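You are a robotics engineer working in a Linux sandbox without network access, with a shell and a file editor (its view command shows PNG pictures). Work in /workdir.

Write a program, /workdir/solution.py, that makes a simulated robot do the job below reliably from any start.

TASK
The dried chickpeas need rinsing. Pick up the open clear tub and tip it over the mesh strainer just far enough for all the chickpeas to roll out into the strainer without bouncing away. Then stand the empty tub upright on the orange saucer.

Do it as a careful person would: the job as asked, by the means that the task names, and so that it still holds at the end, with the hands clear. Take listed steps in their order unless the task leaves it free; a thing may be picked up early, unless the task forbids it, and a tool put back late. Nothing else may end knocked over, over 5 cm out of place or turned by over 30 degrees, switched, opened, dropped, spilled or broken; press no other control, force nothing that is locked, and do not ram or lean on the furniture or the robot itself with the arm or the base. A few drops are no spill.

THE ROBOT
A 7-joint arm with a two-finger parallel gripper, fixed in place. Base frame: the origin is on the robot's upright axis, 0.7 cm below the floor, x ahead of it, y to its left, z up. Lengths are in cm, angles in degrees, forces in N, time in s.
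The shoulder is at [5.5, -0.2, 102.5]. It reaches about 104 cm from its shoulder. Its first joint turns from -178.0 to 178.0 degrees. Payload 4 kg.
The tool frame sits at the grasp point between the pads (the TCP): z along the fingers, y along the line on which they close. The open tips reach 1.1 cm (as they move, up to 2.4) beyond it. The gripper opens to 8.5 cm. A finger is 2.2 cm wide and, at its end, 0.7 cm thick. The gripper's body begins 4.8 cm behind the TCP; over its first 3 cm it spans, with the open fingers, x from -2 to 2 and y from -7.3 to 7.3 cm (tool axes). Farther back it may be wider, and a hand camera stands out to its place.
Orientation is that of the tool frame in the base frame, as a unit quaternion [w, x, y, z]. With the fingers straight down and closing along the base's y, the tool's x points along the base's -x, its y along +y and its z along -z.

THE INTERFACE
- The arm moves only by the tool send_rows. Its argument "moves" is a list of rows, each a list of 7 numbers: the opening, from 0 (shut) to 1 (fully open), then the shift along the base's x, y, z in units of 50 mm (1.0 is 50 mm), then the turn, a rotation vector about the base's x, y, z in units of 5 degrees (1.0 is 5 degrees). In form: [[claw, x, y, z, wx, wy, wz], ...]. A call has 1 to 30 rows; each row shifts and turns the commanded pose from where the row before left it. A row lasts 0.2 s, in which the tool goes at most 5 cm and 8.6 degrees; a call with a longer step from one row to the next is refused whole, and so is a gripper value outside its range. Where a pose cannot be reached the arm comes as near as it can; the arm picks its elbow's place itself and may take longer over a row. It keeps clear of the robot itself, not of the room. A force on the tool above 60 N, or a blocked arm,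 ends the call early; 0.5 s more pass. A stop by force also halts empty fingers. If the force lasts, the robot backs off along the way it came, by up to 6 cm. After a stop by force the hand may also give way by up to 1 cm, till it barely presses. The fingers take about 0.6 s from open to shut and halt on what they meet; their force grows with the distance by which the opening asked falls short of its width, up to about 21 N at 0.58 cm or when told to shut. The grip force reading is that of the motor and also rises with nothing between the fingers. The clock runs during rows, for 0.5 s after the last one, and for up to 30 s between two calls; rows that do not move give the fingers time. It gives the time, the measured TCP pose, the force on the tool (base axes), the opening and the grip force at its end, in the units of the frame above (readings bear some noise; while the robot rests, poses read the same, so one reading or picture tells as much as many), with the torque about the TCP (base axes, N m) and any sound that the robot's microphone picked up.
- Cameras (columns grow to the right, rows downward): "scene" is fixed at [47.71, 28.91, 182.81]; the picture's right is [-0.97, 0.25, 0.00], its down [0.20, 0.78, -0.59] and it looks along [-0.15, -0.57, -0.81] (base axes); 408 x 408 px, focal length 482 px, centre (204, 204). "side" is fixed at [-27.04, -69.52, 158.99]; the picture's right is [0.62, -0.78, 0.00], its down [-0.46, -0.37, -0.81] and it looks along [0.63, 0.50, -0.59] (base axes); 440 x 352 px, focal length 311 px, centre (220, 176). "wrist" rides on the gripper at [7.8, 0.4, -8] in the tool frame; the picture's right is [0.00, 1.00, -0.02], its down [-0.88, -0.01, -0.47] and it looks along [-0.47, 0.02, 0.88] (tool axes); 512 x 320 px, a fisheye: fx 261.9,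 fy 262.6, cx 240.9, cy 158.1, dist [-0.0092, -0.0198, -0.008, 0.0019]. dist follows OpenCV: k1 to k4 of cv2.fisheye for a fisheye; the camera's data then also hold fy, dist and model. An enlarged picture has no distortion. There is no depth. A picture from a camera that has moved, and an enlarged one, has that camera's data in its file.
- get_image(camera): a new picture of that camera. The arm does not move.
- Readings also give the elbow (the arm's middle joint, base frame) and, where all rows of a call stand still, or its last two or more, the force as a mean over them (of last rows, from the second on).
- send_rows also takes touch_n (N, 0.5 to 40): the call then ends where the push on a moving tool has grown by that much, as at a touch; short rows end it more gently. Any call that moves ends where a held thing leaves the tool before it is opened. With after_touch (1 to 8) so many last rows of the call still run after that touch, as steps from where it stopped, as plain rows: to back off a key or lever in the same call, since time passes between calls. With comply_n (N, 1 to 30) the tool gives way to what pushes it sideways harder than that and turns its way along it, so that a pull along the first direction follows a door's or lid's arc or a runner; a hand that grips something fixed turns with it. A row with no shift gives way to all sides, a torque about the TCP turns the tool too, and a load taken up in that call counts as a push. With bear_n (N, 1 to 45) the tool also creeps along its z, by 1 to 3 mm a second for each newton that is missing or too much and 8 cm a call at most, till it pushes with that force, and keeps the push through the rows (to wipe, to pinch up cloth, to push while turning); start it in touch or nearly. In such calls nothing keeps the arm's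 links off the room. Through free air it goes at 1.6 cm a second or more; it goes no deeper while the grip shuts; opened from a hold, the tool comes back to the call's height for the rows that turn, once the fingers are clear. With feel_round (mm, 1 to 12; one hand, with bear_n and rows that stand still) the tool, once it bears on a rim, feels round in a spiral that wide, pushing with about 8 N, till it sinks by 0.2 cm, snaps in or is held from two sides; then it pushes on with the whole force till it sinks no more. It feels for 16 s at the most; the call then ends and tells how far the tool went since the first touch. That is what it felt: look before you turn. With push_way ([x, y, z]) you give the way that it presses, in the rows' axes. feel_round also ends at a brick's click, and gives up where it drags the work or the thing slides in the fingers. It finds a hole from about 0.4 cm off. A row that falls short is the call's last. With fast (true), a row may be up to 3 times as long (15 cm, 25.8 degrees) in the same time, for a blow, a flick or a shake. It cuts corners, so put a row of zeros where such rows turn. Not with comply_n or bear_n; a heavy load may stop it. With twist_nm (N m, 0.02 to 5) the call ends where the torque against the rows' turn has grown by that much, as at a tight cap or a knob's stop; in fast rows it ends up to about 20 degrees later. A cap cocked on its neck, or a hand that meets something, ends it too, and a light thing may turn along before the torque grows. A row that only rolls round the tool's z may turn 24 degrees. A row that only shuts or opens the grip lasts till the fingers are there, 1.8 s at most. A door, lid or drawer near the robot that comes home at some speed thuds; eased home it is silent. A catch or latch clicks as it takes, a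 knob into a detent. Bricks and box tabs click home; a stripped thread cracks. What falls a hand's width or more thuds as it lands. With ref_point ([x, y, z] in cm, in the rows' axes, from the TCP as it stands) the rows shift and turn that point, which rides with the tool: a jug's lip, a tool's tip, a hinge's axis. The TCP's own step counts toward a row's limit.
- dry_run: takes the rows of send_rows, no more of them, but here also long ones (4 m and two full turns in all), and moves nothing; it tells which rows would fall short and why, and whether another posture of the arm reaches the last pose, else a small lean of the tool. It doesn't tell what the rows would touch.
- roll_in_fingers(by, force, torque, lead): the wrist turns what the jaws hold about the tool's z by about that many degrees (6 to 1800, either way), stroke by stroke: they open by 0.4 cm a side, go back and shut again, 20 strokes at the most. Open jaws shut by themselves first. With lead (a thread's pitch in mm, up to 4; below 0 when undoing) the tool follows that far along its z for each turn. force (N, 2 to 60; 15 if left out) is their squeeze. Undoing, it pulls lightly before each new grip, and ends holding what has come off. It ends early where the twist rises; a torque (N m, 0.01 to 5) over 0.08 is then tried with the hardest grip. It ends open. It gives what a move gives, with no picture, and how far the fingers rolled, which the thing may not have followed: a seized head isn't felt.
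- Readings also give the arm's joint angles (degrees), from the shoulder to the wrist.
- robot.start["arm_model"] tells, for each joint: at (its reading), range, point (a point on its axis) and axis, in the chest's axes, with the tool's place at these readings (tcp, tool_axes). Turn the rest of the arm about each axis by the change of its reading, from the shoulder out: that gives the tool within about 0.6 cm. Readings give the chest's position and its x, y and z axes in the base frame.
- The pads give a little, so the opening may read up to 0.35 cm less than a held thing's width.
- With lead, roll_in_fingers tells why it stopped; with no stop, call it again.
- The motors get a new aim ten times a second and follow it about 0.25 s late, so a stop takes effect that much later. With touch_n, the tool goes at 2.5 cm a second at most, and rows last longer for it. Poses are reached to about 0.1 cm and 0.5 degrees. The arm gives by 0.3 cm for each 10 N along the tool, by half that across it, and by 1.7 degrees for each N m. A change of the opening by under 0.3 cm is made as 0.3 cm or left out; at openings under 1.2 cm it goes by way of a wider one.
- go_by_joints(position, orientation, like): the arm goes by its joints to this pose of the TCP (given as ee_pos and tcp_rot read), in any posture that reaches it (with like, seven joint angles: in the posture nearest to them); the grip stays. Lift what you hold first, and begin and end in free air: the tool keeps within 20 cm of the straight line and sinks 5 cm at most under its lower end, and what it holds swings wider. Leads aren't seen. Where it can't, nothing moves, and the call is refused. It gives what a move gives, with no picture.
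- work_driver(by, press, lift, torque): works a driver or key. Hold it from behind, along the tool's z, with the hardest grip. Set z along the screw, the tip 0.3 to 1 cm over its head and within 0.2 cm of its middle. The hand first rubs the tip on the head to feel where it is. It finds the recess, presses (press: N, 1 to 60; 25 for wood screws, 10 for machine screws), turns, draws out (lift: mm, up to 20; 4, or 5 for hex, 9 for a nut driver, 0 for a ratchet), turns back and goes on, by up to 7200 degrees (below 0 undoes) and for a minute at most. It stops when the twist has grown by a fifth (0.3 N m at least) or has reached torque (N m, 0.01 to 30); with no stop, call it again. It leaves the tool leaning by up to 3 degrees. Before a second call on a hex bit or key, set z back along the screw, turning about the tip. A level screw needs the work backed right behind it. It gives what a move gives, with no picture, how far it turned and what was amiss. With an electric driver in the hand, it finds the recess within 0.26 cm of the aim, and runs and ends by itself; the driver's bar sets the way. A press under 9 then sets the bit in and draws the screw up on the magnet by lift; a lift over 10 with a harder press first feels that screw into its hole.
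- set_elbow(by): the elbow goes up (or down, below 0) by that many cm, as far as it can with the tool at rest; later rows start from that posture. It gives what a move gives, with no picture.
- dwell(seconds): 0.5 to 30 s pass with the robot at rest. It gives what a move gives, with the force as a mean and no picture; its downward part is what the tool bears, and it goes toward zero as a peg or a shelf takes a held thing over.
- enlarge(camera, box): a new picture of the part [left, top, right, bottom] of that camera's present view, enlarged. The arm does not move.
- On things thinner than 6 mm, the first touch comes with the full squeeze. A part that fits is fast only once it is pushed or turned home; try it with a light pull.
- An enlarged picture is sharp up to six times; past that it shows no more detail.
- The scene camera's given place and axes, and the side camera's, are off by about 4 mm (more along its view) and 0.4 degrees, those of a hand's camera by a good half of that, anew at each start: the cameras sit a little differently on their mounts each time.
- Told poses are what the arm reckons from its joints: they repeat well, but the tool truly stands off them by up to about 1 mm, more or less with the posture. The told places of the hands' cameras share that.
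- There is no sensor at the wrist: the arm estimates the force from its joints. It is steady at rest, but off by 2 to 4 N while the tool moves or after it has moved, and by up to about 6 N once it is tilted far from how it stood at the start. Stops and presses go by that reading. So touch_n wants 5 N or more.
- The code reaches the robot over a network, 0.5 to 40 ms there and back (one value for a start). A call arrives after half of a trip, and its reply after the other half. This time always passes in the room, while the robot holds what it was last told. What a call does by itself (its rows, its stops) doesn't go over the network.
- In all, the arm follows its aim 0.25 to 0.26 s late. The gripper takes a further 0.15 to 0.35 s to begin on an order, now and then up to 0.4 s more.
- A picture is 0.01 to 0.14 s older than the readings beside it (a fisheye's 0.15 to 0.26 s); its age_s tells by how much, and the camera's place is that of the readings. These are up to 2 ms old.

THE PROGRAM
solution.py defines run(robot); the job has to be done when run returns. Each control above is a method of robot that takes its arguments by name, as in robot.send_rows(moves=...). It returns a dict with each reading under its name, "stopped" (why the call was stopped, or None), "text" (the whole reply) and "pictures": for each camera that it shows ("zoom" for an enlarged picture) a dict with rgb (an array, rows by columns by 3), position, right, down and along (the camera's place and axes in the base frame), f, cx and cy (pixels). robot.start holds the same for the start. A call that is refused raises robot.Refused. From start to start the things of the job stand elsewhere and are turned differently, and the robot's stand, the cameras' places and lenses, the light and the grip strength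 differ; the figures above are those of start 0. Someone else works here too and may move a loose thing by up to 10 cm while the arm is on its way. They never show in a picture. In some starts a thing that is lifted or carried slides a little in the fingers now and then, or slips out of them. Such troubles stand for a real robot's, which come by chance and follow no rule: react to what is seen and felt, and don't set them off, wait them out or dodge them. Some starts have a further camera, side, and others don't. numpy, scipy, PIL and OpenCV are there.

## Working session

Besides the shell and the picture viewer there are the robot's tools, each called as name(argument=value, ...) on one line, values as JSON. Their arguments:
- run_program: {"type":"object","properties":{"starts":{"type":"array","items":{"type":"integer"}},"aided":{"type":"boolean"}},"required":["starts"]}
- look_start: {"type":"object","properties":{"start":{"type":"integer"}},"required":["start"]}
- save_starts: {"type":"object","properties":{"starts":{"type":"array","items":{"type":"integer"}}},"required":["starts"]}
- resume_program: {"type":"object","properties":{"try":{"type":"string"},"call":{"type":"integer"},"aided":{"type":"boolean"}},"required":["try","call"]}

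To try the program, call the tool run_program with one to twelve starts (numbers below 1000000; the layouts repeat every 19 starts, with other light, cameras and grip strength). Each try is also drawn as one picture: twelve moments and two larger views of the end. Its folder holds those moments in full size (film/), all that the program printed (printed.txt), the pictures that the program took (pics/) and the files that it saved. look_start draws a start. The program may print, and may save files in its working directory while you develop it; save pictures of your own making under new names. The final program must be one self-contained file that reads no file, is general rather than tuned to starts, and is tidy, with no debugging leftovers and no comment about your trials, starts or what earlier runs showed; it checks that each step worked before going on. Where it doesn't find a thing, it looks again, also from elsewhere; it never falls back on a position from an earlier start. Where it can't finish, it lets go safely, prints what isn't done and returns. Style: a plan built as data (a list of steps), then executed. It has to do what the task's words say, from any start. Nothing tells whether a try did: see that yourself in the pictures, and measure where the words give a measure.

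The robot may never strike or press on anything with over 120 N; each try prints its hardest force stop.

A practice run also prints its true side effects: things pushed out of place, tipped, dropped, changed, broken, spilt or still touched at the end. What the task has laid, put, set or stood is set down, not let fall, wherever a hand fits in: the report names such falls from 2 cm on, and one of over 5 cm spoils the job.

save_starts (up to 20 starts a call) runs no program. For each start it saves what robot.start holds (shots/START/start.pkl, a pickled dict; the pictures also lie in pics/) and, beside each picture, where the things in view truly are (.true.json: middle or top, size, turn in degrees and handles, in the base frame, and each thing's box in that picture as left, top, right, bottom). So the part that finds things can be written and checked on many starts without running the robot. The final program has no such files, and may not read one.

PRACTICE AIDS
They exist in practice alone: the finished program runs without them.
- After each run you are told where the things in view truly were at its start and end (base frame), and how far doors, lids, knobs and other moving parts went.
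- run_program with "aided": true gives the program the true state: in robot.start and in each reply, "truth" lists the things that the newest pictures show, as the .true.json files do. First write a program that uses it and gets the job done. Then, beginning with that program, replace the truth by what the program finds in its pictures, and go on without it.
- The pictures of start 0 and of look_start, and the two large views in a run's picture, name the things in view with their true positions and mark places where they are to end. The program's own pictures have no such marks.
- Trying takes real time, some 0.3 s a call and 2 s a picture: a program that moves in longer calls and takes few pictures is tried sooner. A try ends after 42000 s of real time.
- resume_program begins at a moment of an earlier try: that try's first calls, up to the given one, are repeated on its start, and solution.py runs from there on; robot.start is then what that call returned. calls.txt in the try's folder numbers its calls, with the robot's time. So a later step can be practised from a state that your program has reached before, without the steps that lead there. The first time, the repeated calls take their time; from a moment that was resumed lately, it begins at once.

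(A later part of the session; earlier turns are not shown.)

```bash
        warmth = picture.sample(picture.warmth, stand(rings, places))
        step = warmth[:, 0] - warmth[:, 1]
        return (step / (abs(step) + 0.15)).mean(1)
    return score


def find_saucer(picture):
    """The saucer anywhere in the picture, its distance judged by its size."""
    orange = (picture.warmth > 0.38) & (picture.red - picture.green > 0.15 * picture.warmth)
    orange = cv2.morphologyEx(orange.astype(np.uint8), cv2.MORPH_CLOSE, np.ones((5, 5)))
    _, _, stats, middles = cv2.connectedComponentsWithStats(orange)
    results = []
    for blob in 1 + np.argsort(-stats[1:, cv2.CC_STAT_AREA])[:5]:
        sight = picture.rough_ray(middles[blob]) * 2 * SAUCER_RADIUS * picture.focal[0] / stats[blob, 2:4].max()
        if apart(picture.eye + sight, (0, 0)) < 120:
            places = np.array([[*(picture.eye + stretch * sight + [x, y, -SAUCER_EDGE]), 0, 1]
                               for stretch, x, y in grid(1 + span(0.3, 0.05), span(3, 1), span(3, 1))])
            results.append(search(saucer_score(picture), places, [1, 1, 1.5, 0, 0], (0.8, 0.3), keep=1))
    return best_of(results)


def find_saucer_near(picture, near, reach):
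    places = near + grid(span(reach, 1), span(reach, 1), 0, 0, 0)
    return search(saucer_score(picture), places, [0.7, 0.7, 0, 0, 0], (0.8, 0.3), keep=2)


def find_strainer(pictures, near, reach, height_doubt):
    places = near + grid(span(reach, 1), span(reach, 1), span(height_doubt, 1.5), 0, 0)
    return search(outline_score(pictures, STRAINER, near), places, [0.7, 0.7, height_doubt / 2, 0, 0], (0.8, 0.4))


def find_tub(pictures, near, reach, height_doubt):
    places = near + grid(span(reach, 0.8), span(reach, 0.8), span(height_doubt, 1.5), np.arange(-90, 90, 7.5), 0)
    return search(outline_score(pictures, TUB, near), places, [0.5, 0.5, 0.7, 4, 0], (0.6, 0.3, 0.12))


def gauge_tub(pictures, near):
    """The tub's place and true size, from pictures taken at different spots."""
    outline = outline_score(pictures, TUB, near)
    places = np.array([at_height(near, pictures[0].eye, near[2] + rise) for rise in span(2.4, 0.4)])
    return search(lambda places, slack: outline(places, slack) - 10 * (places[:, 4] - 1) ** 2,
                  places, [0.2, 0.2, 0.3, 1, 0.01], (0.3, 0.12), keep=2)


def at_height(place, eye, height):
    """The place at that height which looks the same from the eye."""
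    stretch = (height - eye[2]) / (place[2] - eye[2])
    return np.array([*(eye + stretch * (place[:3] - eye)), place[3], stretch * place[4]])


def speckled_spots(picture, near, reach, count):
    """The places level with near that look most like a patch of chickpeas, with their scores."""
    spots = near + grid(span(reach, 1), span(reach, 1), 0, 0, 0)
    speckle = abs(cv2.cornerMinEigenVal(picture.green, 7) * cv2.cornerMinEigenVal(picture.warmth, 7)) ** 0.25
    scores = (np.median(picture.sample(speckle, spots[:, None, :3] + grid(span(2, 1), span(2, 1), 0.7)), 1)
              - picture.sample(speckle, spots[:, None, :3] + ring(9, 0)).mean(1))
    results = []
    for _ in range(count):
        top, close = scores.max(), apart(spots.T, spots[scores.argmax()]) < 9
        if top > 0.015:
            results.append((spots[close & (scores > top / 2)].mean(0), top))
        scores[close] = 0
    return results


def find_filled_tub(picture, near, reach):
    results = []
    for spot, speckle in speckled_spots(picture, near, reach, 3):
        place, score = find_tub([picture], spot, 4, 1.5)
        results.append((place, score - 4 * max(0, 0.05 - speckle)))
    return best_of(results)


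def find_slide(picture, hand, outline):
    """How the held tub has moved from the outline that it had in the tool frame, and the fit's score."""
    pivot = 1.5 * UP

    def score(moves, slack):
        turns = Rotation.from_rotvec(np.radians(moves[:, 3:])).as_matrix()
        points = (outline.reshape(-1, 3) + moves[:, None, :3] - pivot) @ turns.transpose(0, 2, 1) + pivot
        support = picture.support(hand.apply(points).reshape(-1, *outline.shape),
                                  slack * picture.pixels_per_cm(hand.apply(pivot)))
        return support - 0.01 * ((moves / [1.5, 0.4, 10, 4, 6, 3]) ** 2).sum(1)

    moves = grid(span(2.5, 0.5), 0, np.arange(-0.9, 5, 0.3), span(6, 6), span(16, 4), 0)
    move, value = search(score, moves, [0.25, 0.15, 0.25, 1.5, 2, 1.5], (0.3, 0.15, 0.08))
    turn = Rotation.from_rotvec(np.radians(move[3:]))
    return Pose(turn.apply(move[:3] - pivot) + pivot, turn), value


def shows_chickpeas(picture, opening):
    """Whether any chickpea is in plain sight through an opening, given as a loop."""
    brown = ((picture.warmth > np.maximum(0.3 * picture.red, 0.13))
             & (picture.red - picture.green > 0.05 * picture.warmth) & picture.covered_by(opening, -3))
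    return cv2.erode(brown.astype(np.uint8), np.ones((4, 4))).sum() > 3


E
cat > dev/p3_arm.py <<'E'
# ---------------------------------------------------------------- the robot

class Arm:
    """Checked moves and pictures on top of the robot's controls."""

    def __init__(self, robot):
        self.robot, start = robot, robot.start
        self.opening = 1.0
        self.note(start)
        model = start["arm_model"]
        chest = Pose(start["chest position"], Rotation.from_matrix(np.transpose(start["chest axes"])))
        self.model_angles, self.limits = np.array(model["at"]), np.transpose(model["range"])
        self.model_points, self.model_axes = chest.apply(model["point"]), chest.rotation.apply(model["axis"])
        self.model_tool = Pose(chest.apply(model["tcp"]), self.pose.rotation)
        self.foot = self.model_points[0] * [1, 1, 0]
        self.wrist_eye = self.pose.inverse().apply(start["pictures"]["wrist"]["position"])
        self.fixed_cameras = [camera for camera in start["pictures"] if camera != "wrist"]

    def note(self, reply):
        w, x, y, z = reply["tcp_rot"]
        self.pose = Pose(reply["ee_pos"], Rotation.from_quat([x, y, z, w]))
        self.grip_width = reply["grip_width"]
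        return reply.get("stopped")

    def bearing(self, point):
        return azimuth_of(point[:3] - self.foot)

    def radius(self, point):
        return apart(point, self.foot)

    def point_at(self, bearing, radius, height):
        return self.foot + radius * heading(bearing) + height * UP

    def drawn_in(self, point, radius, height):
        """The point, at another height and no farther than radius from the robot."""
        return self.point_at(self.bearing(point), min(self.radius(point), radius), height)

    def posture(self, pose):
        """Joint angles for the pose with the elbow up and the arm in one plane, and how far they miss it."""
        bearing = self.bearing(pose.position)
        angles = np.array([bearing, 25, 0, 85, 0, 60, wrap(azimuth_of(pose.rotation.apply([1, 0, 0])) - bearing)])
        for _ in range(40):
            chain, points, axes = Pose(np.zeros(3), Rotation.identity()), [], []
            for point, axis, turn in zip(self.model_points, self.model_axes, np.radians(angles - self.model_angles)):
                points.append(chain.apply(point))
                axes.append(chain.rotation.apply(axis))
                rotation = Rotation.from_rotvec(axis * turn)
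                chain = chain * Pose(point - rotation.apply(point), rotation)
            tool = chain * self.model_tool
            error = np.r_[pose.position - tool.position, 30 * (pose.rotation * tool.rotation.inv()).as_rotvec()]
            if np.linalg.norm(error) < 0.05:
                break
            jacobian = np.c_[np.cross(axes, tool.position - points), 30 * np.array(axes)].T * [1, 1, 0, 1, 1, 1, 1]
            step = np.degrees(np.linalg.solve(jacobian.T @ jacobian + 4 * np.eye(7), jacobian.T @ error))
            angles = np.clip(angles + step * 15 / max(15, abs(step).max()), *self.limits)
        return angles, np.linalg.norm(error)

    def confirm(self, pose, stopped):
        if stopped:
            raise Setback(f"a move was stopped ({stopped})")
        if (np.linalg.norm(self.pose.position - pose.position) > 1
                or (self.pose.rotation * pose.rotation.inv()).magnitude() > np.radians(4)):
            raise Setback("the arm fell short of a pose")

    def swing(self, pose):
        """Go through free air by the joints."""
        x, y, z, w = pose.rotation.as_quat().tolist()
        reply = self.robot.go_by_joints(position=pose.position.tolist(), orientation=[w, x, y, z],
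                                        like=self.posture(pose)[0].tolist())
        self.confirm(pose, self.note(reply))

    def follow(self, path, speed, turn_speed, **options):
        """Send the rows for straight lines through the poses; gives why they were stopped, if so."""
        rows = []
        for start, end in zip([self.pose, *path], path):
            shift = end.position - start.position
            turn = np.degrees((end.rotation * start.rotation.inv()).as_rotvec())
            count = 1 + int(max(np.linalg.norm(shift) / speed, np.linalg.norm(turn) / turn_speed) / 0.2)
            rows += [[self.opening, *(np.r_[shift, turn] / (5 * count)).tolist()]] * count
        for first in range(0, len(rows), 30):
            stopped = self.note(self.robot.send_rows(moves=rows[first:first + 30], **options))
            if stopped:
                return stopped
        return None

    def glide(self, path, speed=10, turn_speed=20):
        self.confirm(path[-1], self.follow(path, speed, turn_speed))

    def creep(self, pose, force):
        """Go slowly toward the pose until something is touched; gives the distance that is left."""
        self.follow([pose], 2, 10, touch_n=force)
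        return np.linalg.norm(self.pose.position - pose.position)

    def grip(self, opening):
        self.opening = opening
        self.note(self.robot.send_rows(moves=[[opening, 0, 0, 0, 0, 0, 0]] * 5))

    def wait(self, seconds):
        self.note(self.robot.dwell(seconds=seconds))

    def look(self, camera):
        self.wait(0.5)
        return Picture(self.robot.get_image(camera=camera)["pictures"][camera])

    def look_closer(self, camera, picture, point, radius):
        """Enlarge what lies within the radius of the point; picture is the camera's present view."""
        half = min(radius * picture.pixels_per_cm(point), 0.4 * picture.size.min())
        middle = np.clip(picture.project(point), half, picture.size - half)
        box = [int(edge) for edge in (*(middle - half), *(middle + half))]
        return Picture(self.robot.enlarge(camera=camera, box=box)["pictures"]["zoom"])

    def look_from(self, eye, lean):
        """A picture from the wrist camera at that spot, with the fingers leaning away from the robot."""
        rotation = leaning(self.bearing(eye), -lean) * fingers_down(self.bearing(eye))
        self.swing(Pose(eye - rotation.apply(self.wrist_eye), rotation))
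        return self.look("wrist")


E
cat > dev/p4_job.py <<'E'
# ---------------------------------------------------------------- the job

MOVE_REACH = 13         # how far around its last place a thing is looked for
PINCH_DEPTH = 2.1       # of the TCP under the tub's rim
NARROW = 0.35           # the opening with which the fingers straddle the tub's wall
FIRM_HOLD = 2.6         # the least length of finger on the wall with which the pouring is begun
CARRY_RADIUS = 48       # the tub is drawn in this near to the robot before it is swung round
CARRY_MARGIN = 5.5      # between the carried tub and the strainer's rim
HOVER_TILT, BRIMMING_TILT, FULL_TILT, TILT_STEP = 35, 80, 119, 3

Pinch = namedtuple("Pinch", "hand tub side")    # poses of the hand and the tub, and the camera's side (1 or -1)


class Job:
    """What is known of the things, and the steps that act on them.

    A held tub's pose has its origin at the middle of the foot and its x axis toward the pinched wall.
    """

    def __init__(self, robot):
        self.arm = Arm(robot)
        self.tub = self.strainer = self.saucer = None   # places
        self.overview = None                            # the tub, enlarged, as the survey saw it
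        self.pinch = None
        self.outline = None                             # the tub's loops in its own frame
        self.hold = None                                # the tub's pose in the tool frame
        self.tilt = 0
        self.poured = False

    # ------------------------------------------------------------ finding

    def survey(self):
        arm = self.arm
        bearing, height = arm.bearing(arm.pose.position), arm.pose.apply(arm.wrist_eye)[2]
        scene, saucer = self.saucer_from_afar()
        if self.tub is not None:
            bearing, height = arm.bearing(self.tub), self.saucer[2] + 45
        elif saucer is not None:
            spots = [spot for spot, _ in speckled_spots(scene, saucer, 45, 3) if arm.radius(spot) < 80]
            bearing, height = arm.bearing([*spots, saucer][0]), saucer[2] + 45
        for turn in (0, 15, -15, 40, -40, 80, -80):
            missing = self.find_things(arm.look_from(arm.point_at(bearing + turn, 39, height), 44), saucer)
            if not missing:
                return
            _, saucer = self.saucer_from_afar()
        raise Setback(f"the {missing} was not found")

    def saucer_from_afar(self):
        for camera in self.arm.fixed_cameras:
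            picture = self.arm.look(camera)
            saucer, score = find_saucer(picture)
            if score > 0.5:
                return picture, saucer
        return None, None

    def find_things(self, picture, saucer_from_afar):
        """Note the places of all three things, or name the one that the picture doesn't show."""
        saucer, score = find_saucer(picture)
        if score < 0.5:
            saucer = saucer_from_afar
        if saucer is None and self.saucer is not None:
            saucer = self.saucer_under_tub(picture)
        if saucer is None:
            return "saucer"
        if self.poured:
            tub, score = find_tub([picture], np.r_[self.tub[:2], saucer[2], self.tub[3:]], 20, 1.5)
        else:
            tub, score = find_filled_tub(picture, saucer, 55)
        if score < 0.42:
            return "tub"
        strainer, score = find_strainer([picture, self.arm.look("scene")], np.r_[tub[:2], saucer[2], 0, 1], 60, 1.5)
        strainer, score = find_strainer([picture], strainer, 3, 1.5)
        if score < 0.45:
            return "strainer"
        self.tub, self.strainer, self.saucer = tub, strainer, saucer
        self.overview = None if self.poured else self.arm.look_closer("wrist", picture, tub[:3] + 3 * UP, 12)
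        return None

    def saucer_under_tub(self, picture):
        """The saucer near its last place, where the tub may veil it; None if it isn't seen."""
        saucer, score = find_saucer_near(picture, self.saucer, MOVE_REACH)
        return saucer if score > 0.24 else None

    def measure_tub(self):
        """Look into the tub from above; with the overview, this also tells its size and the counter's height."""
        arm = self.arm
        eye = arm.point_at(arm.bearing(self.tub), min(arm.radius(self.tub) - 3, 60), self.tub[2] + 33)
        picture = arm.look_from(eye, 34)
        if self.poured:
            tub, _ = find_tub([picture], self.tub, MOVE_REACH, 0)
        else:
            tub, _ = find_filled_tub(picture, self.tub, MOVE_REACH)
        if tub is None:
            raise Setback("the tub is no longer where it was")
        close_up = arm.look_closer("wrist", picture, tub[:3] + 3 * UP, 12)
        tub, score = find_tub([close_up], tub, 3, 1.5)
        if score < 0.58:
            raise Setback("no upright tub is to be seen from above")
        if self.overview is not None:
            gauged, joint_score = gauge_tub([close_up, self.overview], tub)
            if joint_score > 0.8 * score:
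                tub = gauged
            self.strainer = at_height(self.strainer, self.overview.eye, tub[2])
            self.saucer = at_height(self.saucer, self.overview.eye, tub[2])
        self.tub, self.overview = tub, None
        return close_up

    # ------------------------------------------------------------ picking up

    def awkwardness(self, hand, side, place):
        """Rates a hand pose over a place: near the strainer, far out, stretched or much turned is bad."""
        arm, points = self.arm, hand.apply(HAND)
        angles, miss = arm.posture(hand)
        free_radius = max(arm.radius(place), arm.radius(self.strainer)) + 4
        return (5 * max(0, 3 - gap_to_strainer(points, self.strainer))
                + 1.5 * max(0, arm.radius(points.T).max() - free_radius)
                + 10 * miss + 0.5 * max(0, 40 - angles[3]) + max(0, abs(angles[6]) - 160)
                + abs(angles[6] - 90 * side) / 60)

    def choose_pinch(self):
        *foot, yaw, scale = self.tub
        options = []
        for wall, (distance, lean) in enumerate(TUB_WALLS):
            tub = Pose(foot, yawed(yaw + 90 * wall))
            for side in (1, -1):
                hand = tub * Pose([distance * scale, 0, TUB_HEIGHT * scale - PINCH_DEPTH],
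                                  leaning(0, lean) * fingers_down(90 * side))
                wide_lip = wall % 2     # the narrow end pours from deeper in the strainer
                options.append((self.awkwardness(hand, side, self.tub) + 2 * wide_lip, Pinch(hand, tub, side)))
        return min(options, key=lambda option: option[0])[1]

    def reach_over_wall(self):
        arm, pinch = self.arm, self.choose_pinch()
        arm.swing(Pose(arm.drawn_in(pinch.hand.position, 54, self.rim_height() + 8), pinch.hand.rotation))
        arm.glide([pinch.hand.backed(8)])
        tub, score = find_tub([arm.look("wrist")], self.tub, 3, 0)
        if score < 0.45 or apart(tub, self.tub) > 1.5 or abs(tub[3] - self.tub[3]) > 8:
            raise Setback("the tub is no longer where it was")
        tub[2] = (tub[2] + self.tub[2]) / 2
        correction = Pose(tub[:3], yawed(tub[3])) * Pose(self.tub[:3], yawed(self.tub[3])).inverse()
        self.tub, self.pinch = tub, Pinch(correction * pinch.hand, correction * pinch.tub, pinch.side)
        self.outline = self.pinch.tub.inverse().apply(stand(TUB, tub[None])[0])

    def pinch_wall(self):
        arm, hand = self.arm, self.pinch.hand
        arm.grip(NARROW)
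        arm.glide([hand.backed(6)])
        if arm.creep(hand, 8) > 1:
            raise Setback("the fingers met something on the way down")
        arm.grip(0)
        if not self.wall_in_fingers():
            raise Setback("the fingers did not close on the tub's wall")
        self.hold = hand.inverse() * self.pinch.tub

    def wall_in_fingers(self):
        return self.arm.opening == 0 and 0.08 < self.arm.grip_width < 0.8

    def check_hold(self):
        """See how the tub now sits in the fingers; gives the wrist picture."""
        picture = self.arm.look("wrist")
        if not self.wall_in_fingers():
            raise Setback("the tub has slipped out of the fingers")
        first_hold = self.pinch.hand.inverse() * self.pinch.tub
        slide, score = find_slide(picture, self.arm.pose, first_hold.apply(self.outline))
        if score > 0.36:
            self.hold = slide * first_hold
        return picture

    def finger_on_wall(self):
        rim = self.outline[0]
        return FINGERTIP - self.hold.apply(rim[rim[:, 0].argmax()])[2]

    def held_tub(self):
        return self.arm.pose * self.hold

    def hand_for(self, tub):
        return tub * self.hold.inverse()

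    def rim_height(self):
        return self.strainer[2] + STRAINER_HEIGHT * self.strainer[4]

    def way_up(self, tub):
        """Tub poses from just above a standing one to the carrying height, skirting the strainer."""
        low = tub.position + 4.5 * UP
        high = self.arm.drawn_in(low, CARRY_RADIUS, self.rim_height() + CARRY_MARGIN)
        way = [low, low + (high - low) * [0.6, 0.6, 0.9], high]
        for point in way[:2]:
            point += heading(azimuth_of(point - self.strainer[:3])) * max(0, 23 - apart(point, self.strainer))
        return [Pose(point, tub.rotation) for point in way]

    def lift(self):
        low, *onward = self.way_up(self.pinch.tub)
        self.arm.glide([self.arm.pose.shifted(2.5 * UP), self.hand_for(low)], speed=4)
        self.check_hold()
        self.arm.glide([self.hand_for(tub) for tub in onward])
        self.check_hold()

    # ------------------------------------------------------------ pouring

    def pouring_pose(self, tilt):
        """The hand pose that tips the tub toward the robot, its lip low in the middle of the strainer."""
        arm, points = self.arm, self.outline.reshape(-1, 3)
        # When the hand comes level, it veers aside to keep the wrist away from the shoulder.
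        veer = np.interp(arm.radius(self.strainer), [46, 54, 58], [38, 26, 20])
        azimuth = arm.bearing(self.strainer) - veer * np.interp(tilt, [BRIMMING_TILT, 89, 95], [0, 0.85, 1])
        rotation, outward = leaning(azimuth, -tilt) * yawed(azimuth), heading(azimuth)
        turned = rotation.apply(points)
        along, lip = turned @ outward, turned[points[:, 0].argmin()]
        centred = -(along.max() + along.min()) / 2 - np.interp(tilt, [45, 65], [2, 0])
        shift = max(centred, min(2 - lip @ outward, 7 - along.max()))
        aside = -self.pinch.side * np.interp(tilt, [HOVER_TILT, 90], [2, 0])     # makes room for the camera
        position = self.strainer[:3] + shift * outward + aside * heading(azimuth + 90)
        position[2] = self.rim_height() + np.interp(tilt, [HOVER_TILT, 60], [CARRY_MARGIN - turned[:, 2].min(), -4 - lip[2]])
        hand = self.hand_for(Pose(position, rotation))
        body = np.vstack([HAND, self.hold.apply(points), self.hold.apply(points) + 1.5 * UP])   # it may slide
        while gap_to_strainer(hand.apply(body), self.strainer) < 1.5:
            hand = hand.shifted(0.1 * UP)
        return hand

    def carry_to_strainer(self):
        for _ in range(3):
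            self.arm.swing(self.pouring_pose(HOVER_TILT))
            self.tilt = HOVER_TILT
            picture = self.check_hold()
            if self.finger_on_wall() < FIRM_HOLD:
                raise Setback("the tub has slid too far in the fingers")
            if self.strainer_in_place(picture):
                return
        raise Setback("the strainer does not stay in its place")

    def strainer_in_place(self, picture):
        """Whether the strainer stands where it was; if it has been moved, note where to."""
        picture.disregard(self.held_tub().apply(self.outline))
        pictures = [picture] + [self.arm.look(camera) for camera in self.arm.fixed_cameras]
        here, score_here = find_strainer(pictures, self.strainer, 0, 0)
        best, score = find_strainer(pictures, self.strainer, MOVE_REACH, 0)
        if max(score, score_here) < 0.3:
            raise Setback("the strainer is not to be seen")
        if score < score_here + 0.03:
            best = here
        if apart(best, self.strainer) < 1.5:
            return True
        self.strainer = best
        return False

    def tip_to(self, tilt, turn_speed):
        tilts = np.linspace(self.tilt, tilt, 2 + int(abs(tilt - self.tilt) / 5))[1:]
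        try:
            self.arm.glide([self.pouring_pose(angle) for angle in tilts], 6, turn_speed)
        finally:
            self.tilt = np.degrees(np.arccos(self.held_tub().rotation.apply(UP)[2]))

    def chickpeas_left(self, picture):
        return shows_chickpeas(picture, self.held_tub().apply(self.outline[0]))

    def pour(self):
        """Tip a little at a time until the tub is seen to be empty, and look again once it is tipped back."""
        least = 95
        for _ in range(3):
            self.tip_to(BRIMMING_TILT, 15)
            self.check_hold()
            self.tip_to(92, 12)
            for tilt in range(95, FULL_TILT + 1, TILT_STEP):
                self.tip_to(tilt, 2.5)
                self.arm.wait(1)
                if tilt >= least and not self.chickpeas_left(self.arm.look("wrist")):
                    break
            self.tip_to(min(tilt + TILT_STEP, FULL_TILT), 2.5)      # for any that the fingers hide
            self.arm.wait(1.5)
            self.tip_to(BRIMMING_TILT, 15)
            self.tip_to(HOVER_TILT, 20)
            if not self.chickpeas_left(self.check_hold()):
                self.poured = True
                return
            least = tilt + 2 * TILT_STEP
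        raise Setback("some chickpeas stay in the tub")

    # ------------------------------------------------------------ setting down

    def seat(self, rotation):
        return Pose(self.saucer[:3] + SAUCER_SEAT * self.saucer[4] * UP, rotation)

    def carry_to(self, tub):
        """Swing the tub round at the carrying height and bring it down to just above a standing pose."""
        low, middle, high = self.way_up(tub)
        self.arm.swing(self.hand_for(high))
        self.tilt = 0
        self.check_hold()
        self.arm.glide([self.hand_for(middle), self.hand_for(low)])

    def carry_to_saucer(self):
        seats = [self.seat(yawed(azimuth)) for azimuth in range(0, 360, 15)]
        seat = min(seats, key=lambda seat: self.awkwardness(self.hand_for(seat), self.pinch.side, self.saucer))
        self.carry_to(seat)
        for _ in range(4):
            saucer = self.saucer_under_tub(self.check_hold())
            if saucer is None:
                picture, saucer = self.saucer_from_afar()
                if saucer is None:
                    raise Setback("the saucer is not to be seen")
                saucer = at_height(saucer, picture.eye, self.saucer[2])
            self.saucer = saucer
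            if apart(self.held_tub().position, saucer) < 1.5:
                return
            self.arm.glide([self.hand_for(self.seat(seat.rotation).shifted(4.5 * UP))], speed=6)
        raise Setback("the tub could not be brought over the saucer")

    def lower_onto(self, tub):
        for _ in range(3):
            self.arm.glide([self.hand_for(tub.shifted(2.5 * UP))], speed=4)
            if self.arm.creep(self.hand_for(tub.shifted(-0.4 * UP)), 6) < 1.2:
                return
            self.check_hold()
        raise Setback("the tub meets something before it is down")

    def set_on_saucer(self):
        self.lower_onto(self.seat(yawed(azimuth_of(self.held_tub().rotation.apply([1, 0, 0])))))

    def let_go(self):
        """Open the fingers and draw them out, up to where the hand is clear of the things."""
        arm = self.arm
        if self.hold is not None:
            self.tub[:2], self.tub[2] = self.held_tub().position[:2], self.saucer[2] + SAUCER_SEAT / 2
        self.hold, self.tilt = None, 0
        if arm.opening < NARROW:
            arm.grip(NARROW)
        if self.strainer is not None and arm.pose.position[2] < self.rim_height() + 7:
            out = arm.pose.backed(6)
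            arm.glide([out], speed=5)
            arm.glide([Pose(arm.drawn_in(out.position, 54, self.rim_height() + 8), out.rotation)])
        arm.grip(1)

    def check_tub_on_saucer(self):
        saucer = self.saucer_under_tub(self.measure_tub())
        if saucer is None or apart(saucer, self.tub) > 2:
            raise Setback("the tub does not stand on the middle of the saucer")

    def check_strainer(self):
        """Look into the strainer from the robot's side, which also leaves the hand well clear."""
        arm = self.arm
        picture = arm.look_from(arm.point_at(arm.bearing(self.strainer) - 10, 39, self.strainer[2] + 45), 44)
        strainer, _ = find_strainer([picture], self.strainer, MOVE_REACH, 0)
        close_up = arm.look_closer("wrist", picture, strainer[:3], 10)
        if not shows_chickpeas(close_up, stand(STRAINER[-1], strainer[None])):
            print("Not confirmed: no chickpeas are to be seen in the strainer.")

    # ------------------------------------------------------------ after a setback

    def put_back(self):
        """Stand the held tub where it was picked up."""
        if self.tilt > HOVER_TILT + 5:
            self.tip_to(HOVER_TILT, 15)
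        tub, home = self.held_tub(), self.pinch.tub
        if np.linalg.norm(tub.position - home.position) > 8:
            if tub.position[2] < self.rim_height() + 2:
                self.arm.glide([self.hand_for(self.way_up(tub)[-1])])
            self.carry_to(home)
        self.check_hold()
        self.lower_onto(home)

    def put_down_here(self):
        self.arm.creep(self.arm.pose.shifted((self.saucer[2] - self.held_tub().position[2]) * UP), 8)

    def free_the_hand(self, troubles):
        for action in (self.put_back, self.put_back, self.put_down_here, self.let_go):
            if action == self.let_go or (self.hold is not None and self.wall_in_fingers()):
                try:
                    action()
                    if action != self.let_go:
                        self.let_go()
                except troubles as trouble:
                    print(f"While freeing the hand: {trouble}.")


# ---------------------------------------------------------------- the plan

Step = namedtuple("Step", "aim action only_when_filled")

PLAN = [
    Step("find the tub, the strainer and the saucer", Job.survey, False),
    Step("measure the tub", Job.measure_tub, False),
    Step("bring the fingers over the tub's wall", Job.reach_over_wall, False),
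    Step("pinch the wall", Job.pinch_wall, False),
    Step("lift the tub", Job.lift, False),
    Step("carry the tub over the strainer", Job.carry_to_strainer, True),
    Step("pour the chickpeas into the strainer", Job.pour, True),
    Step("carry the tub over the saucer", Job.carry_to_saucer, False),
    Step("stand the tub on the saucer", Job.set_on_saucer, False),
    Step("let go of the tub", Job.let_go, False),
    Step("see that the tub stands on the saucer", Job.check_tub_on_saucer, False),
    Step("see that the chickpeas lie in the strainer", Job.check_strainer, False),
]
ATTEMPTS = 6


def run(robot):
    """Work through the plan; after a setback, free the hand and go through what is left from the top."""
    job, troubles = Job(robot), (Setback, robot.Refused)
    for _ in range(ATTEMPTS):
        steps = [step for step in PLAN if not (step.only_when_filled and job.poured)]
        try:
            while steps:
                steps[0].action(job)
                steps.pop(0)
            print("Done: the tub is emptied and stands on the saucer.")
            return
        except troubles as trouble:
            print(f"Could not {steps[0].aim}: {trouble}.")
            job.free_the_hand(troubles)
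    print("Not done: " + "; ".join(step.aim for step in steps) + ".")
E
cat > dev/p9_log.py <<'E'


# ================= practice logging (not part of the final program)
import pickle as _pk, time as _time
np.set_printoptions(precision=2, suppress=True, linewidth=220)
_L = dict(step='', T={}, t=0, pics=[], job=None)
def pr(*a): print('%6.1f' % _L['t'], *a, file=open('log.txt', 'a'))
def _base(n):
    t = _L['T'].get(n)
    return np.zeros(3) if t is None else np.array(t['centre']) - UP * {'food tub': 3.1, 'saucer': .85, 'mesh strainer': 6.1}[n]
class _Spy:
    def __init__(s, r): s._r = r; s.start = r.start; s.Refused = r.Refused
    def __getattr__(s, name):
        def call(**kw):
            r = getattr(s._r, name)(**kw)
            _L['t'] = r.get('t', _L['t'])
            for t in r.get('truth') or []:
                if t['name'] in ('food tub', 'saucer', 'mesh strainer'):
                    o = _L['T'].get(t['name'])
                    if o and apart(o['centre'], t['centre']) > .35 and (t['name'] != 'food tub' or _L['job'].pinch is None): pr('MOVED', t['name'], o['centre'], t['centre']); print('MOVED', _L['step'], t['name'], o['centre'], t['centre'])
                    _L['T'][t['name']] = t
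            if name in ('send_rows', 'go_by_joints'):
                pr('   ', name[:4], r['ee_pos'], [round(j) for j in r['joint angles']], r['contact_force'], r['grip_width'], r['stopped'] or '', r.get('sound') or '', 'SHORT' if 'out of reach' in r['text'] else '')
            for c, p in (r.get('pictures') or {}).items():
                a = _L['job'].arm
                _L['pics'].append(dict(tag='%02d_%s_%s' % (len(_L['pics']), _L['step'], c), pic=p, p=a.pose.position, q=a.pose.rotation.as_quat(), T=dict(_L['T'])))
            return r
        return call
def _wrap(name, thing):
    f = globals()[name]
    def g(*a, **k):
        t0 = _time.process_time(); x, s = f(*a, **k); tr = _L['T'].get(thing)
        pr('  ', name, None if x is None else np.r_[x[:3] - _base(thing), (x[3] - (tr['yaw'] if tr and thing == 'food tub' else 0) + 90) % 180 - 90, x[4]], 'score %.2f' % s, '%.1fs' % (_time.process_time() - t0))
        return x, s
    globals()[name] = g
for _n, _t in (('find_saucer', 'saucer'), ('find_saucer_near', 'saucer'), ('find_strainer', 'mesh strainer'), ('find_tub', 'food tub'), ('find_filled_tub', 'food tub'), ('gauge_tub', 'food tub')): _wrap(_n, _t)
_fs = find_slide
def find_slide(pic, hand, outline):
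    x, s = _fs(pic, hand, outline); j = _L['job']; first = j.pinch.hand.inverse() * j.pinch.tub; t = _L['T'].get('food tub')
    err = (x * first).apply(3.1 * UP) - hand.inverse().apply(t['centre']) if t else ''
    pr('   find_slide', x.position, np.degrees(x.rotation.as_rotvec()), 'score %.2f' % s, 'err', err, 'tilt', t and t['tilt']); return x, s
_sc = shows_chickpeas
def shows_chickpeas(p, o):
    r = _sc(p, o); pr('   peas', r, 'tilt %.0f' % _L['job'].tilt); return r
_init = Job.__init__
def _i(s, r): _L['job'] = s; _init(s, r)
Job.__init__ = _i
def _step(st):
    def a(job): _L['step'] = st.action.__name__; pr('STEP', _L['step']); return getattr(Job, _L['step'])(job)
    return st._replace(action=a)
PLAN = [_step(s) for s in PLAN]
_run = run
def run(robot):
    try: _run(_Spy(robot))
    finally:
        if _L['T']: _pk.dump(_L['pics'], open('log.pkl', 'wb'))
E
cat > dev/build.sh <<'E'
#!/bin/bash
# build.sh [extra files appended for practice]
cd /workdir; cat dev/p[1-4]_*.py > dev/final.py; cat dev/final.py "$@" > solution.py; python3 -c "import solution"
E
chmod +x dev/build.sh; dev/build.sh dev/p9_log.py; wc -l dev/final.py
cat > dev/offline.py <<'E'
import sys,time,types; sys.path.insert(0,'dev')
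from data import shots; from final import *
np.set_printoptions(precision=1,suppress=True,linewidth=220)
def pl(t,y=0): return np.r_[t['centre'][:2],t['foot_top_z'][0],t['yaw']*y,1.]
def fk(a,q):
    ch=Pose(np.zeros(3),Rotation.identity())
    for p,ax,t in zip(a.model_points,a.model_axes,np.radians(q-a.model_angles)):
        R=Rotation.from_rotvec(ax*t); ch=ch*Pose(p-R.apply(p),R)
    return ch*a.model_tool
for n,(st,T) in list(shots().items())[:19]:
    j=Job(types.SimpleNamespace(start=st)); a=j.arm
    j.tub,j.strainer,j.saucer=pl(T['food tub'],1),pl(T['mesh strainer']),pl(T['saucer']); t0=time.time()
    p=j.pinch=j.choose_pinch(); j.outline=p.tub.inverse().apply(stand(TUB,j.tub[None])[0]); j.hold=p.hand.inverse()*p.tub
    out=lambda tub:wrap(azimuth_of(tub.rotation.apply([1,0,0]))-a.bearing(tub.position))
    seat=min([j.seat(yawed(z)) for z in range(0,360,15)],key=lambda s:j.awkwardness(j.hand_for(s),p.side,j.saucer))
    body=np.vstack([HAND,j.hold.apply(j.outline.reshape(-1,3))])
    def sweep(poses):
        P=np.vstack([h.apply(body) for h in poses]); d=P-j.strainer[:3]
        return np.array([gap_to_strainer(P,j.strainer),max((d@heading(z)).max() for z in (39,55)),apart(P[P[:,2]<122].T,j.strainer[:3]+19*heading(-60)).min(),a.radius(P.T).max()])
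    def sw(A,B):
        (q0,e0),(q1,e1)=a.posture(A),a.posture(B); assert max(e0,e1)<.1,(n,q0,q1); return sweep([fk(a,q0+(q1-q0)*k) for k in np.linspace(0,1,15)])
    H=j.pouring_pose(35); lip=lambda t:(j.pouring_pose(t)*j.hold).apply(j.outline[0][j.outline[0][:,0].argmin()])-j.strainer[:3]
    print(n,'side',p.side,'long' if j.outline[0][:,0].max()<6 else 'short','out %d cost %.1f'%(out(p.tub),j.awkwardness(p.hand,p.side,j.tub)),'| seat %d %.1f'%(out(seat),j.awkwardness(j.hand_for(seat),p.side,j.saucer)),
      'gap/wall/bottle/r',sw(j.hand_for(j.way_up(p.tub)[-1]),H),sweep([j.pouring_pose(t) for t in range(35,120,5)]),sw(H,j.hand_for(j.way_up(seat)[-1])),'lip',lip(100),'j4',min(round(a.posture(j.hand_for(w))[0][3]) for w in j.way_up(p.tub)+j.way_up(seat)))
E
python3 dev/offline.py
```

```text
891 dev/final.py
0 side 1 short out -174 cost 4.7 | seat 77 1.4 gap/wall/bottle/r [ 5.3  9.7  9.2 62.7] [ 1.6 13.2 10.2 62.7] [ 3.6  9.7  7.1 62.7] lip [ 0.9 -0.9  8.2] j4 62
1 side 1 long out -106 cost 1.8 | seat -125 2.2 gap/wall/bottle/r [ 3.1  9.5  8.3 70.7] [ 1.5 10.   8.9 70.7] [ 3.5  9.5  7.1 70.7] lip [ 1.1 -0.5  9.9] j4 74
2 side 1 short out 164 cost 3.5 | seat -147 2.4 gap/wall/bottle/r [ 6.   9.6  9.4 68. ] [ 1.6 12.2 10.2 68. ] [ 4.   9.6  8.6 68. ] lip [ 0.9 -0.8  8.2] j4 60
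3 side 1 short out -91 cost 1.5 | seat -146 2.7 gap/wall/bottle/r [ 3.4  9.6  7.2 70.7] [ 1.6 10.  10.4 70.7] [ 4.1  9.6  7.1 70.7] lip [ 1.1 -0.5  8.2] j4 68
4 side 1 short out -101 cost 1.7 | seat 82 1.5 gap/wall/bottle/r [ 3.4  9.6  8.9 67. ] [ 1.6 12.7 10.  67. ] [ 3.5  9.6  8.6 67. ] lip [ 0.9 -0.8  8.2] j4 64
5 side 1 short out -166 cost 3.1 | seat -138 2.4 gap/wall/bottle/r [ 5.1  9.7  9.4 72.2] [ 1.6 10.6 10.2 72.2] [ 4.1  9.7  8.1 72.2] lip [ 1.  -0.6  8.2] j4 55
6 side 1 short out -150 cost 2.6 | seat -115 1.9 gap/wall/bottle/r [ 4.6  9.7  9.2 70.7] [ 1.6 11.4 10.2 70.7] [ 3.9  9.7  8.  70.7] lip [ 1.  -0.7  8.2] j4 72
7 side 1 short out -179 cost 3.0 | seat -123 2.0 gap/wall/bottle/r [ 5.7  9.7  9.2 69.5] [ 1.6 10.7 10.2 69.5] [ 3.8  9.7  7.7 69.5] lip [ 1.  -0.6  8.2] j4 64
8 side 1 long out -124 cost 3.7 | seat -157 2.8 gap/wall/bottle/r [ 3.3  9.6  8.5 70.5] [ 1.5 10.6  8.9 70.5] [ 3.7  9.6  8.2 70.5] lip [ 1.  -0.6  9.9] j4 70
9 side 1 short out -161 cost 2.8 | seat -148 2.4 gap/wall/bottle/r [ 5.3  9.7  8.9 64.6] [ 1.6 12.  10.2 64.6] [ 4.   9.7  8.1 64.6] lip [ 0.9 -0.8  8.2] j4 83
10 side 1 short out -162 cost 2.7 | seat -125 2.0 gap/wall/bottle/r [ 5.1  9.6  8.2 67.4] [ 1.6 10.1 10.4 67.4] [ 3.8  9.6  6.6 67.4] lip [ 1.1 -0.5  8.2] j4 77
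11 side 1 long out 173 cost 3.6 | seat -160 2.9 gap/wall/bottle/r [ 4.5  9.5  8.1 68.6] [ 1.5 10.1  8.9 68.6] [ 3.6  9.5  7.3 68.6] lip [ 1.1 -0.5  9.9] j4 71
12 side -1 long out -120 cost 4.2 | seat -79 1.6 gap/wall/bottle/r [ 4.  10.1  6.2 68.5] [ 1.5 10.1  9.7 68.5] [ 3.4 10.1  7.4 68.5] lip [ 1.  -0.6  9.9] j4 62
13 side -1 long out -121 cost 4.2 | seat 154 2.8 gap/wall/bottle/r [ 3.9 10.1  6.9 71.9] [ 1.5 10.1  9.8 71.9] [ 3.8 10.1  9.2 71.9] lip [ 1.  -0.6  9.9] j4 48
14 side 1 short out 175 cost 4.9 | seat -150 2.8 gap/wall/bottle/r [ 5.8  9.7  9.8 68.4] [ 1.6 10.9 10.2 68.4] [ 4.1  9.7  8.5 68.4] lip [ 1.  -0.7  8.2] j4 67
15 side 1 short out 173 cost 3.4 | seat -138 2.5 gap/wall/bottle/r [ 5.9  9.7  9.3 69.1] [ 1.6 10.6 10.2 69.1] [ 3.9  9.7  7.6 69.1] lip [ 1.1 -0.6  8.2] j4 66
16 side 1 short out -131 cost 2.2 | seat -138 2.5 gap/wall/bottle/r [ 4.   9.7  9.  69.5] [ 1.6 10.9 10.2 69.5] [ 3.9  9.7  8.1 69.5] lip [ 1.  -0.7  8.2] j4 39
17 side -1 short out -19 cost 1.4 | seat 149 2.4 gap/wall/bottle/r [ 3.3  8.8  6.9 66.3] [ 1.6  8.8 10.2 66.3] [ 4.   8.8  9.7 66.3] lip [ 1.  -0.6  8.2] j4 47
18 side 1 short out -141 cost 2.3 | seat -149 2.8 gap/wall/bottle/r [ 4.2  9.7  9.  68.5] [ 1.6 10.9 10.2 68.5] [ 4.   9.7  8.2 68.5] lip [ 1.  -0.7  8.2] j4 68
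```

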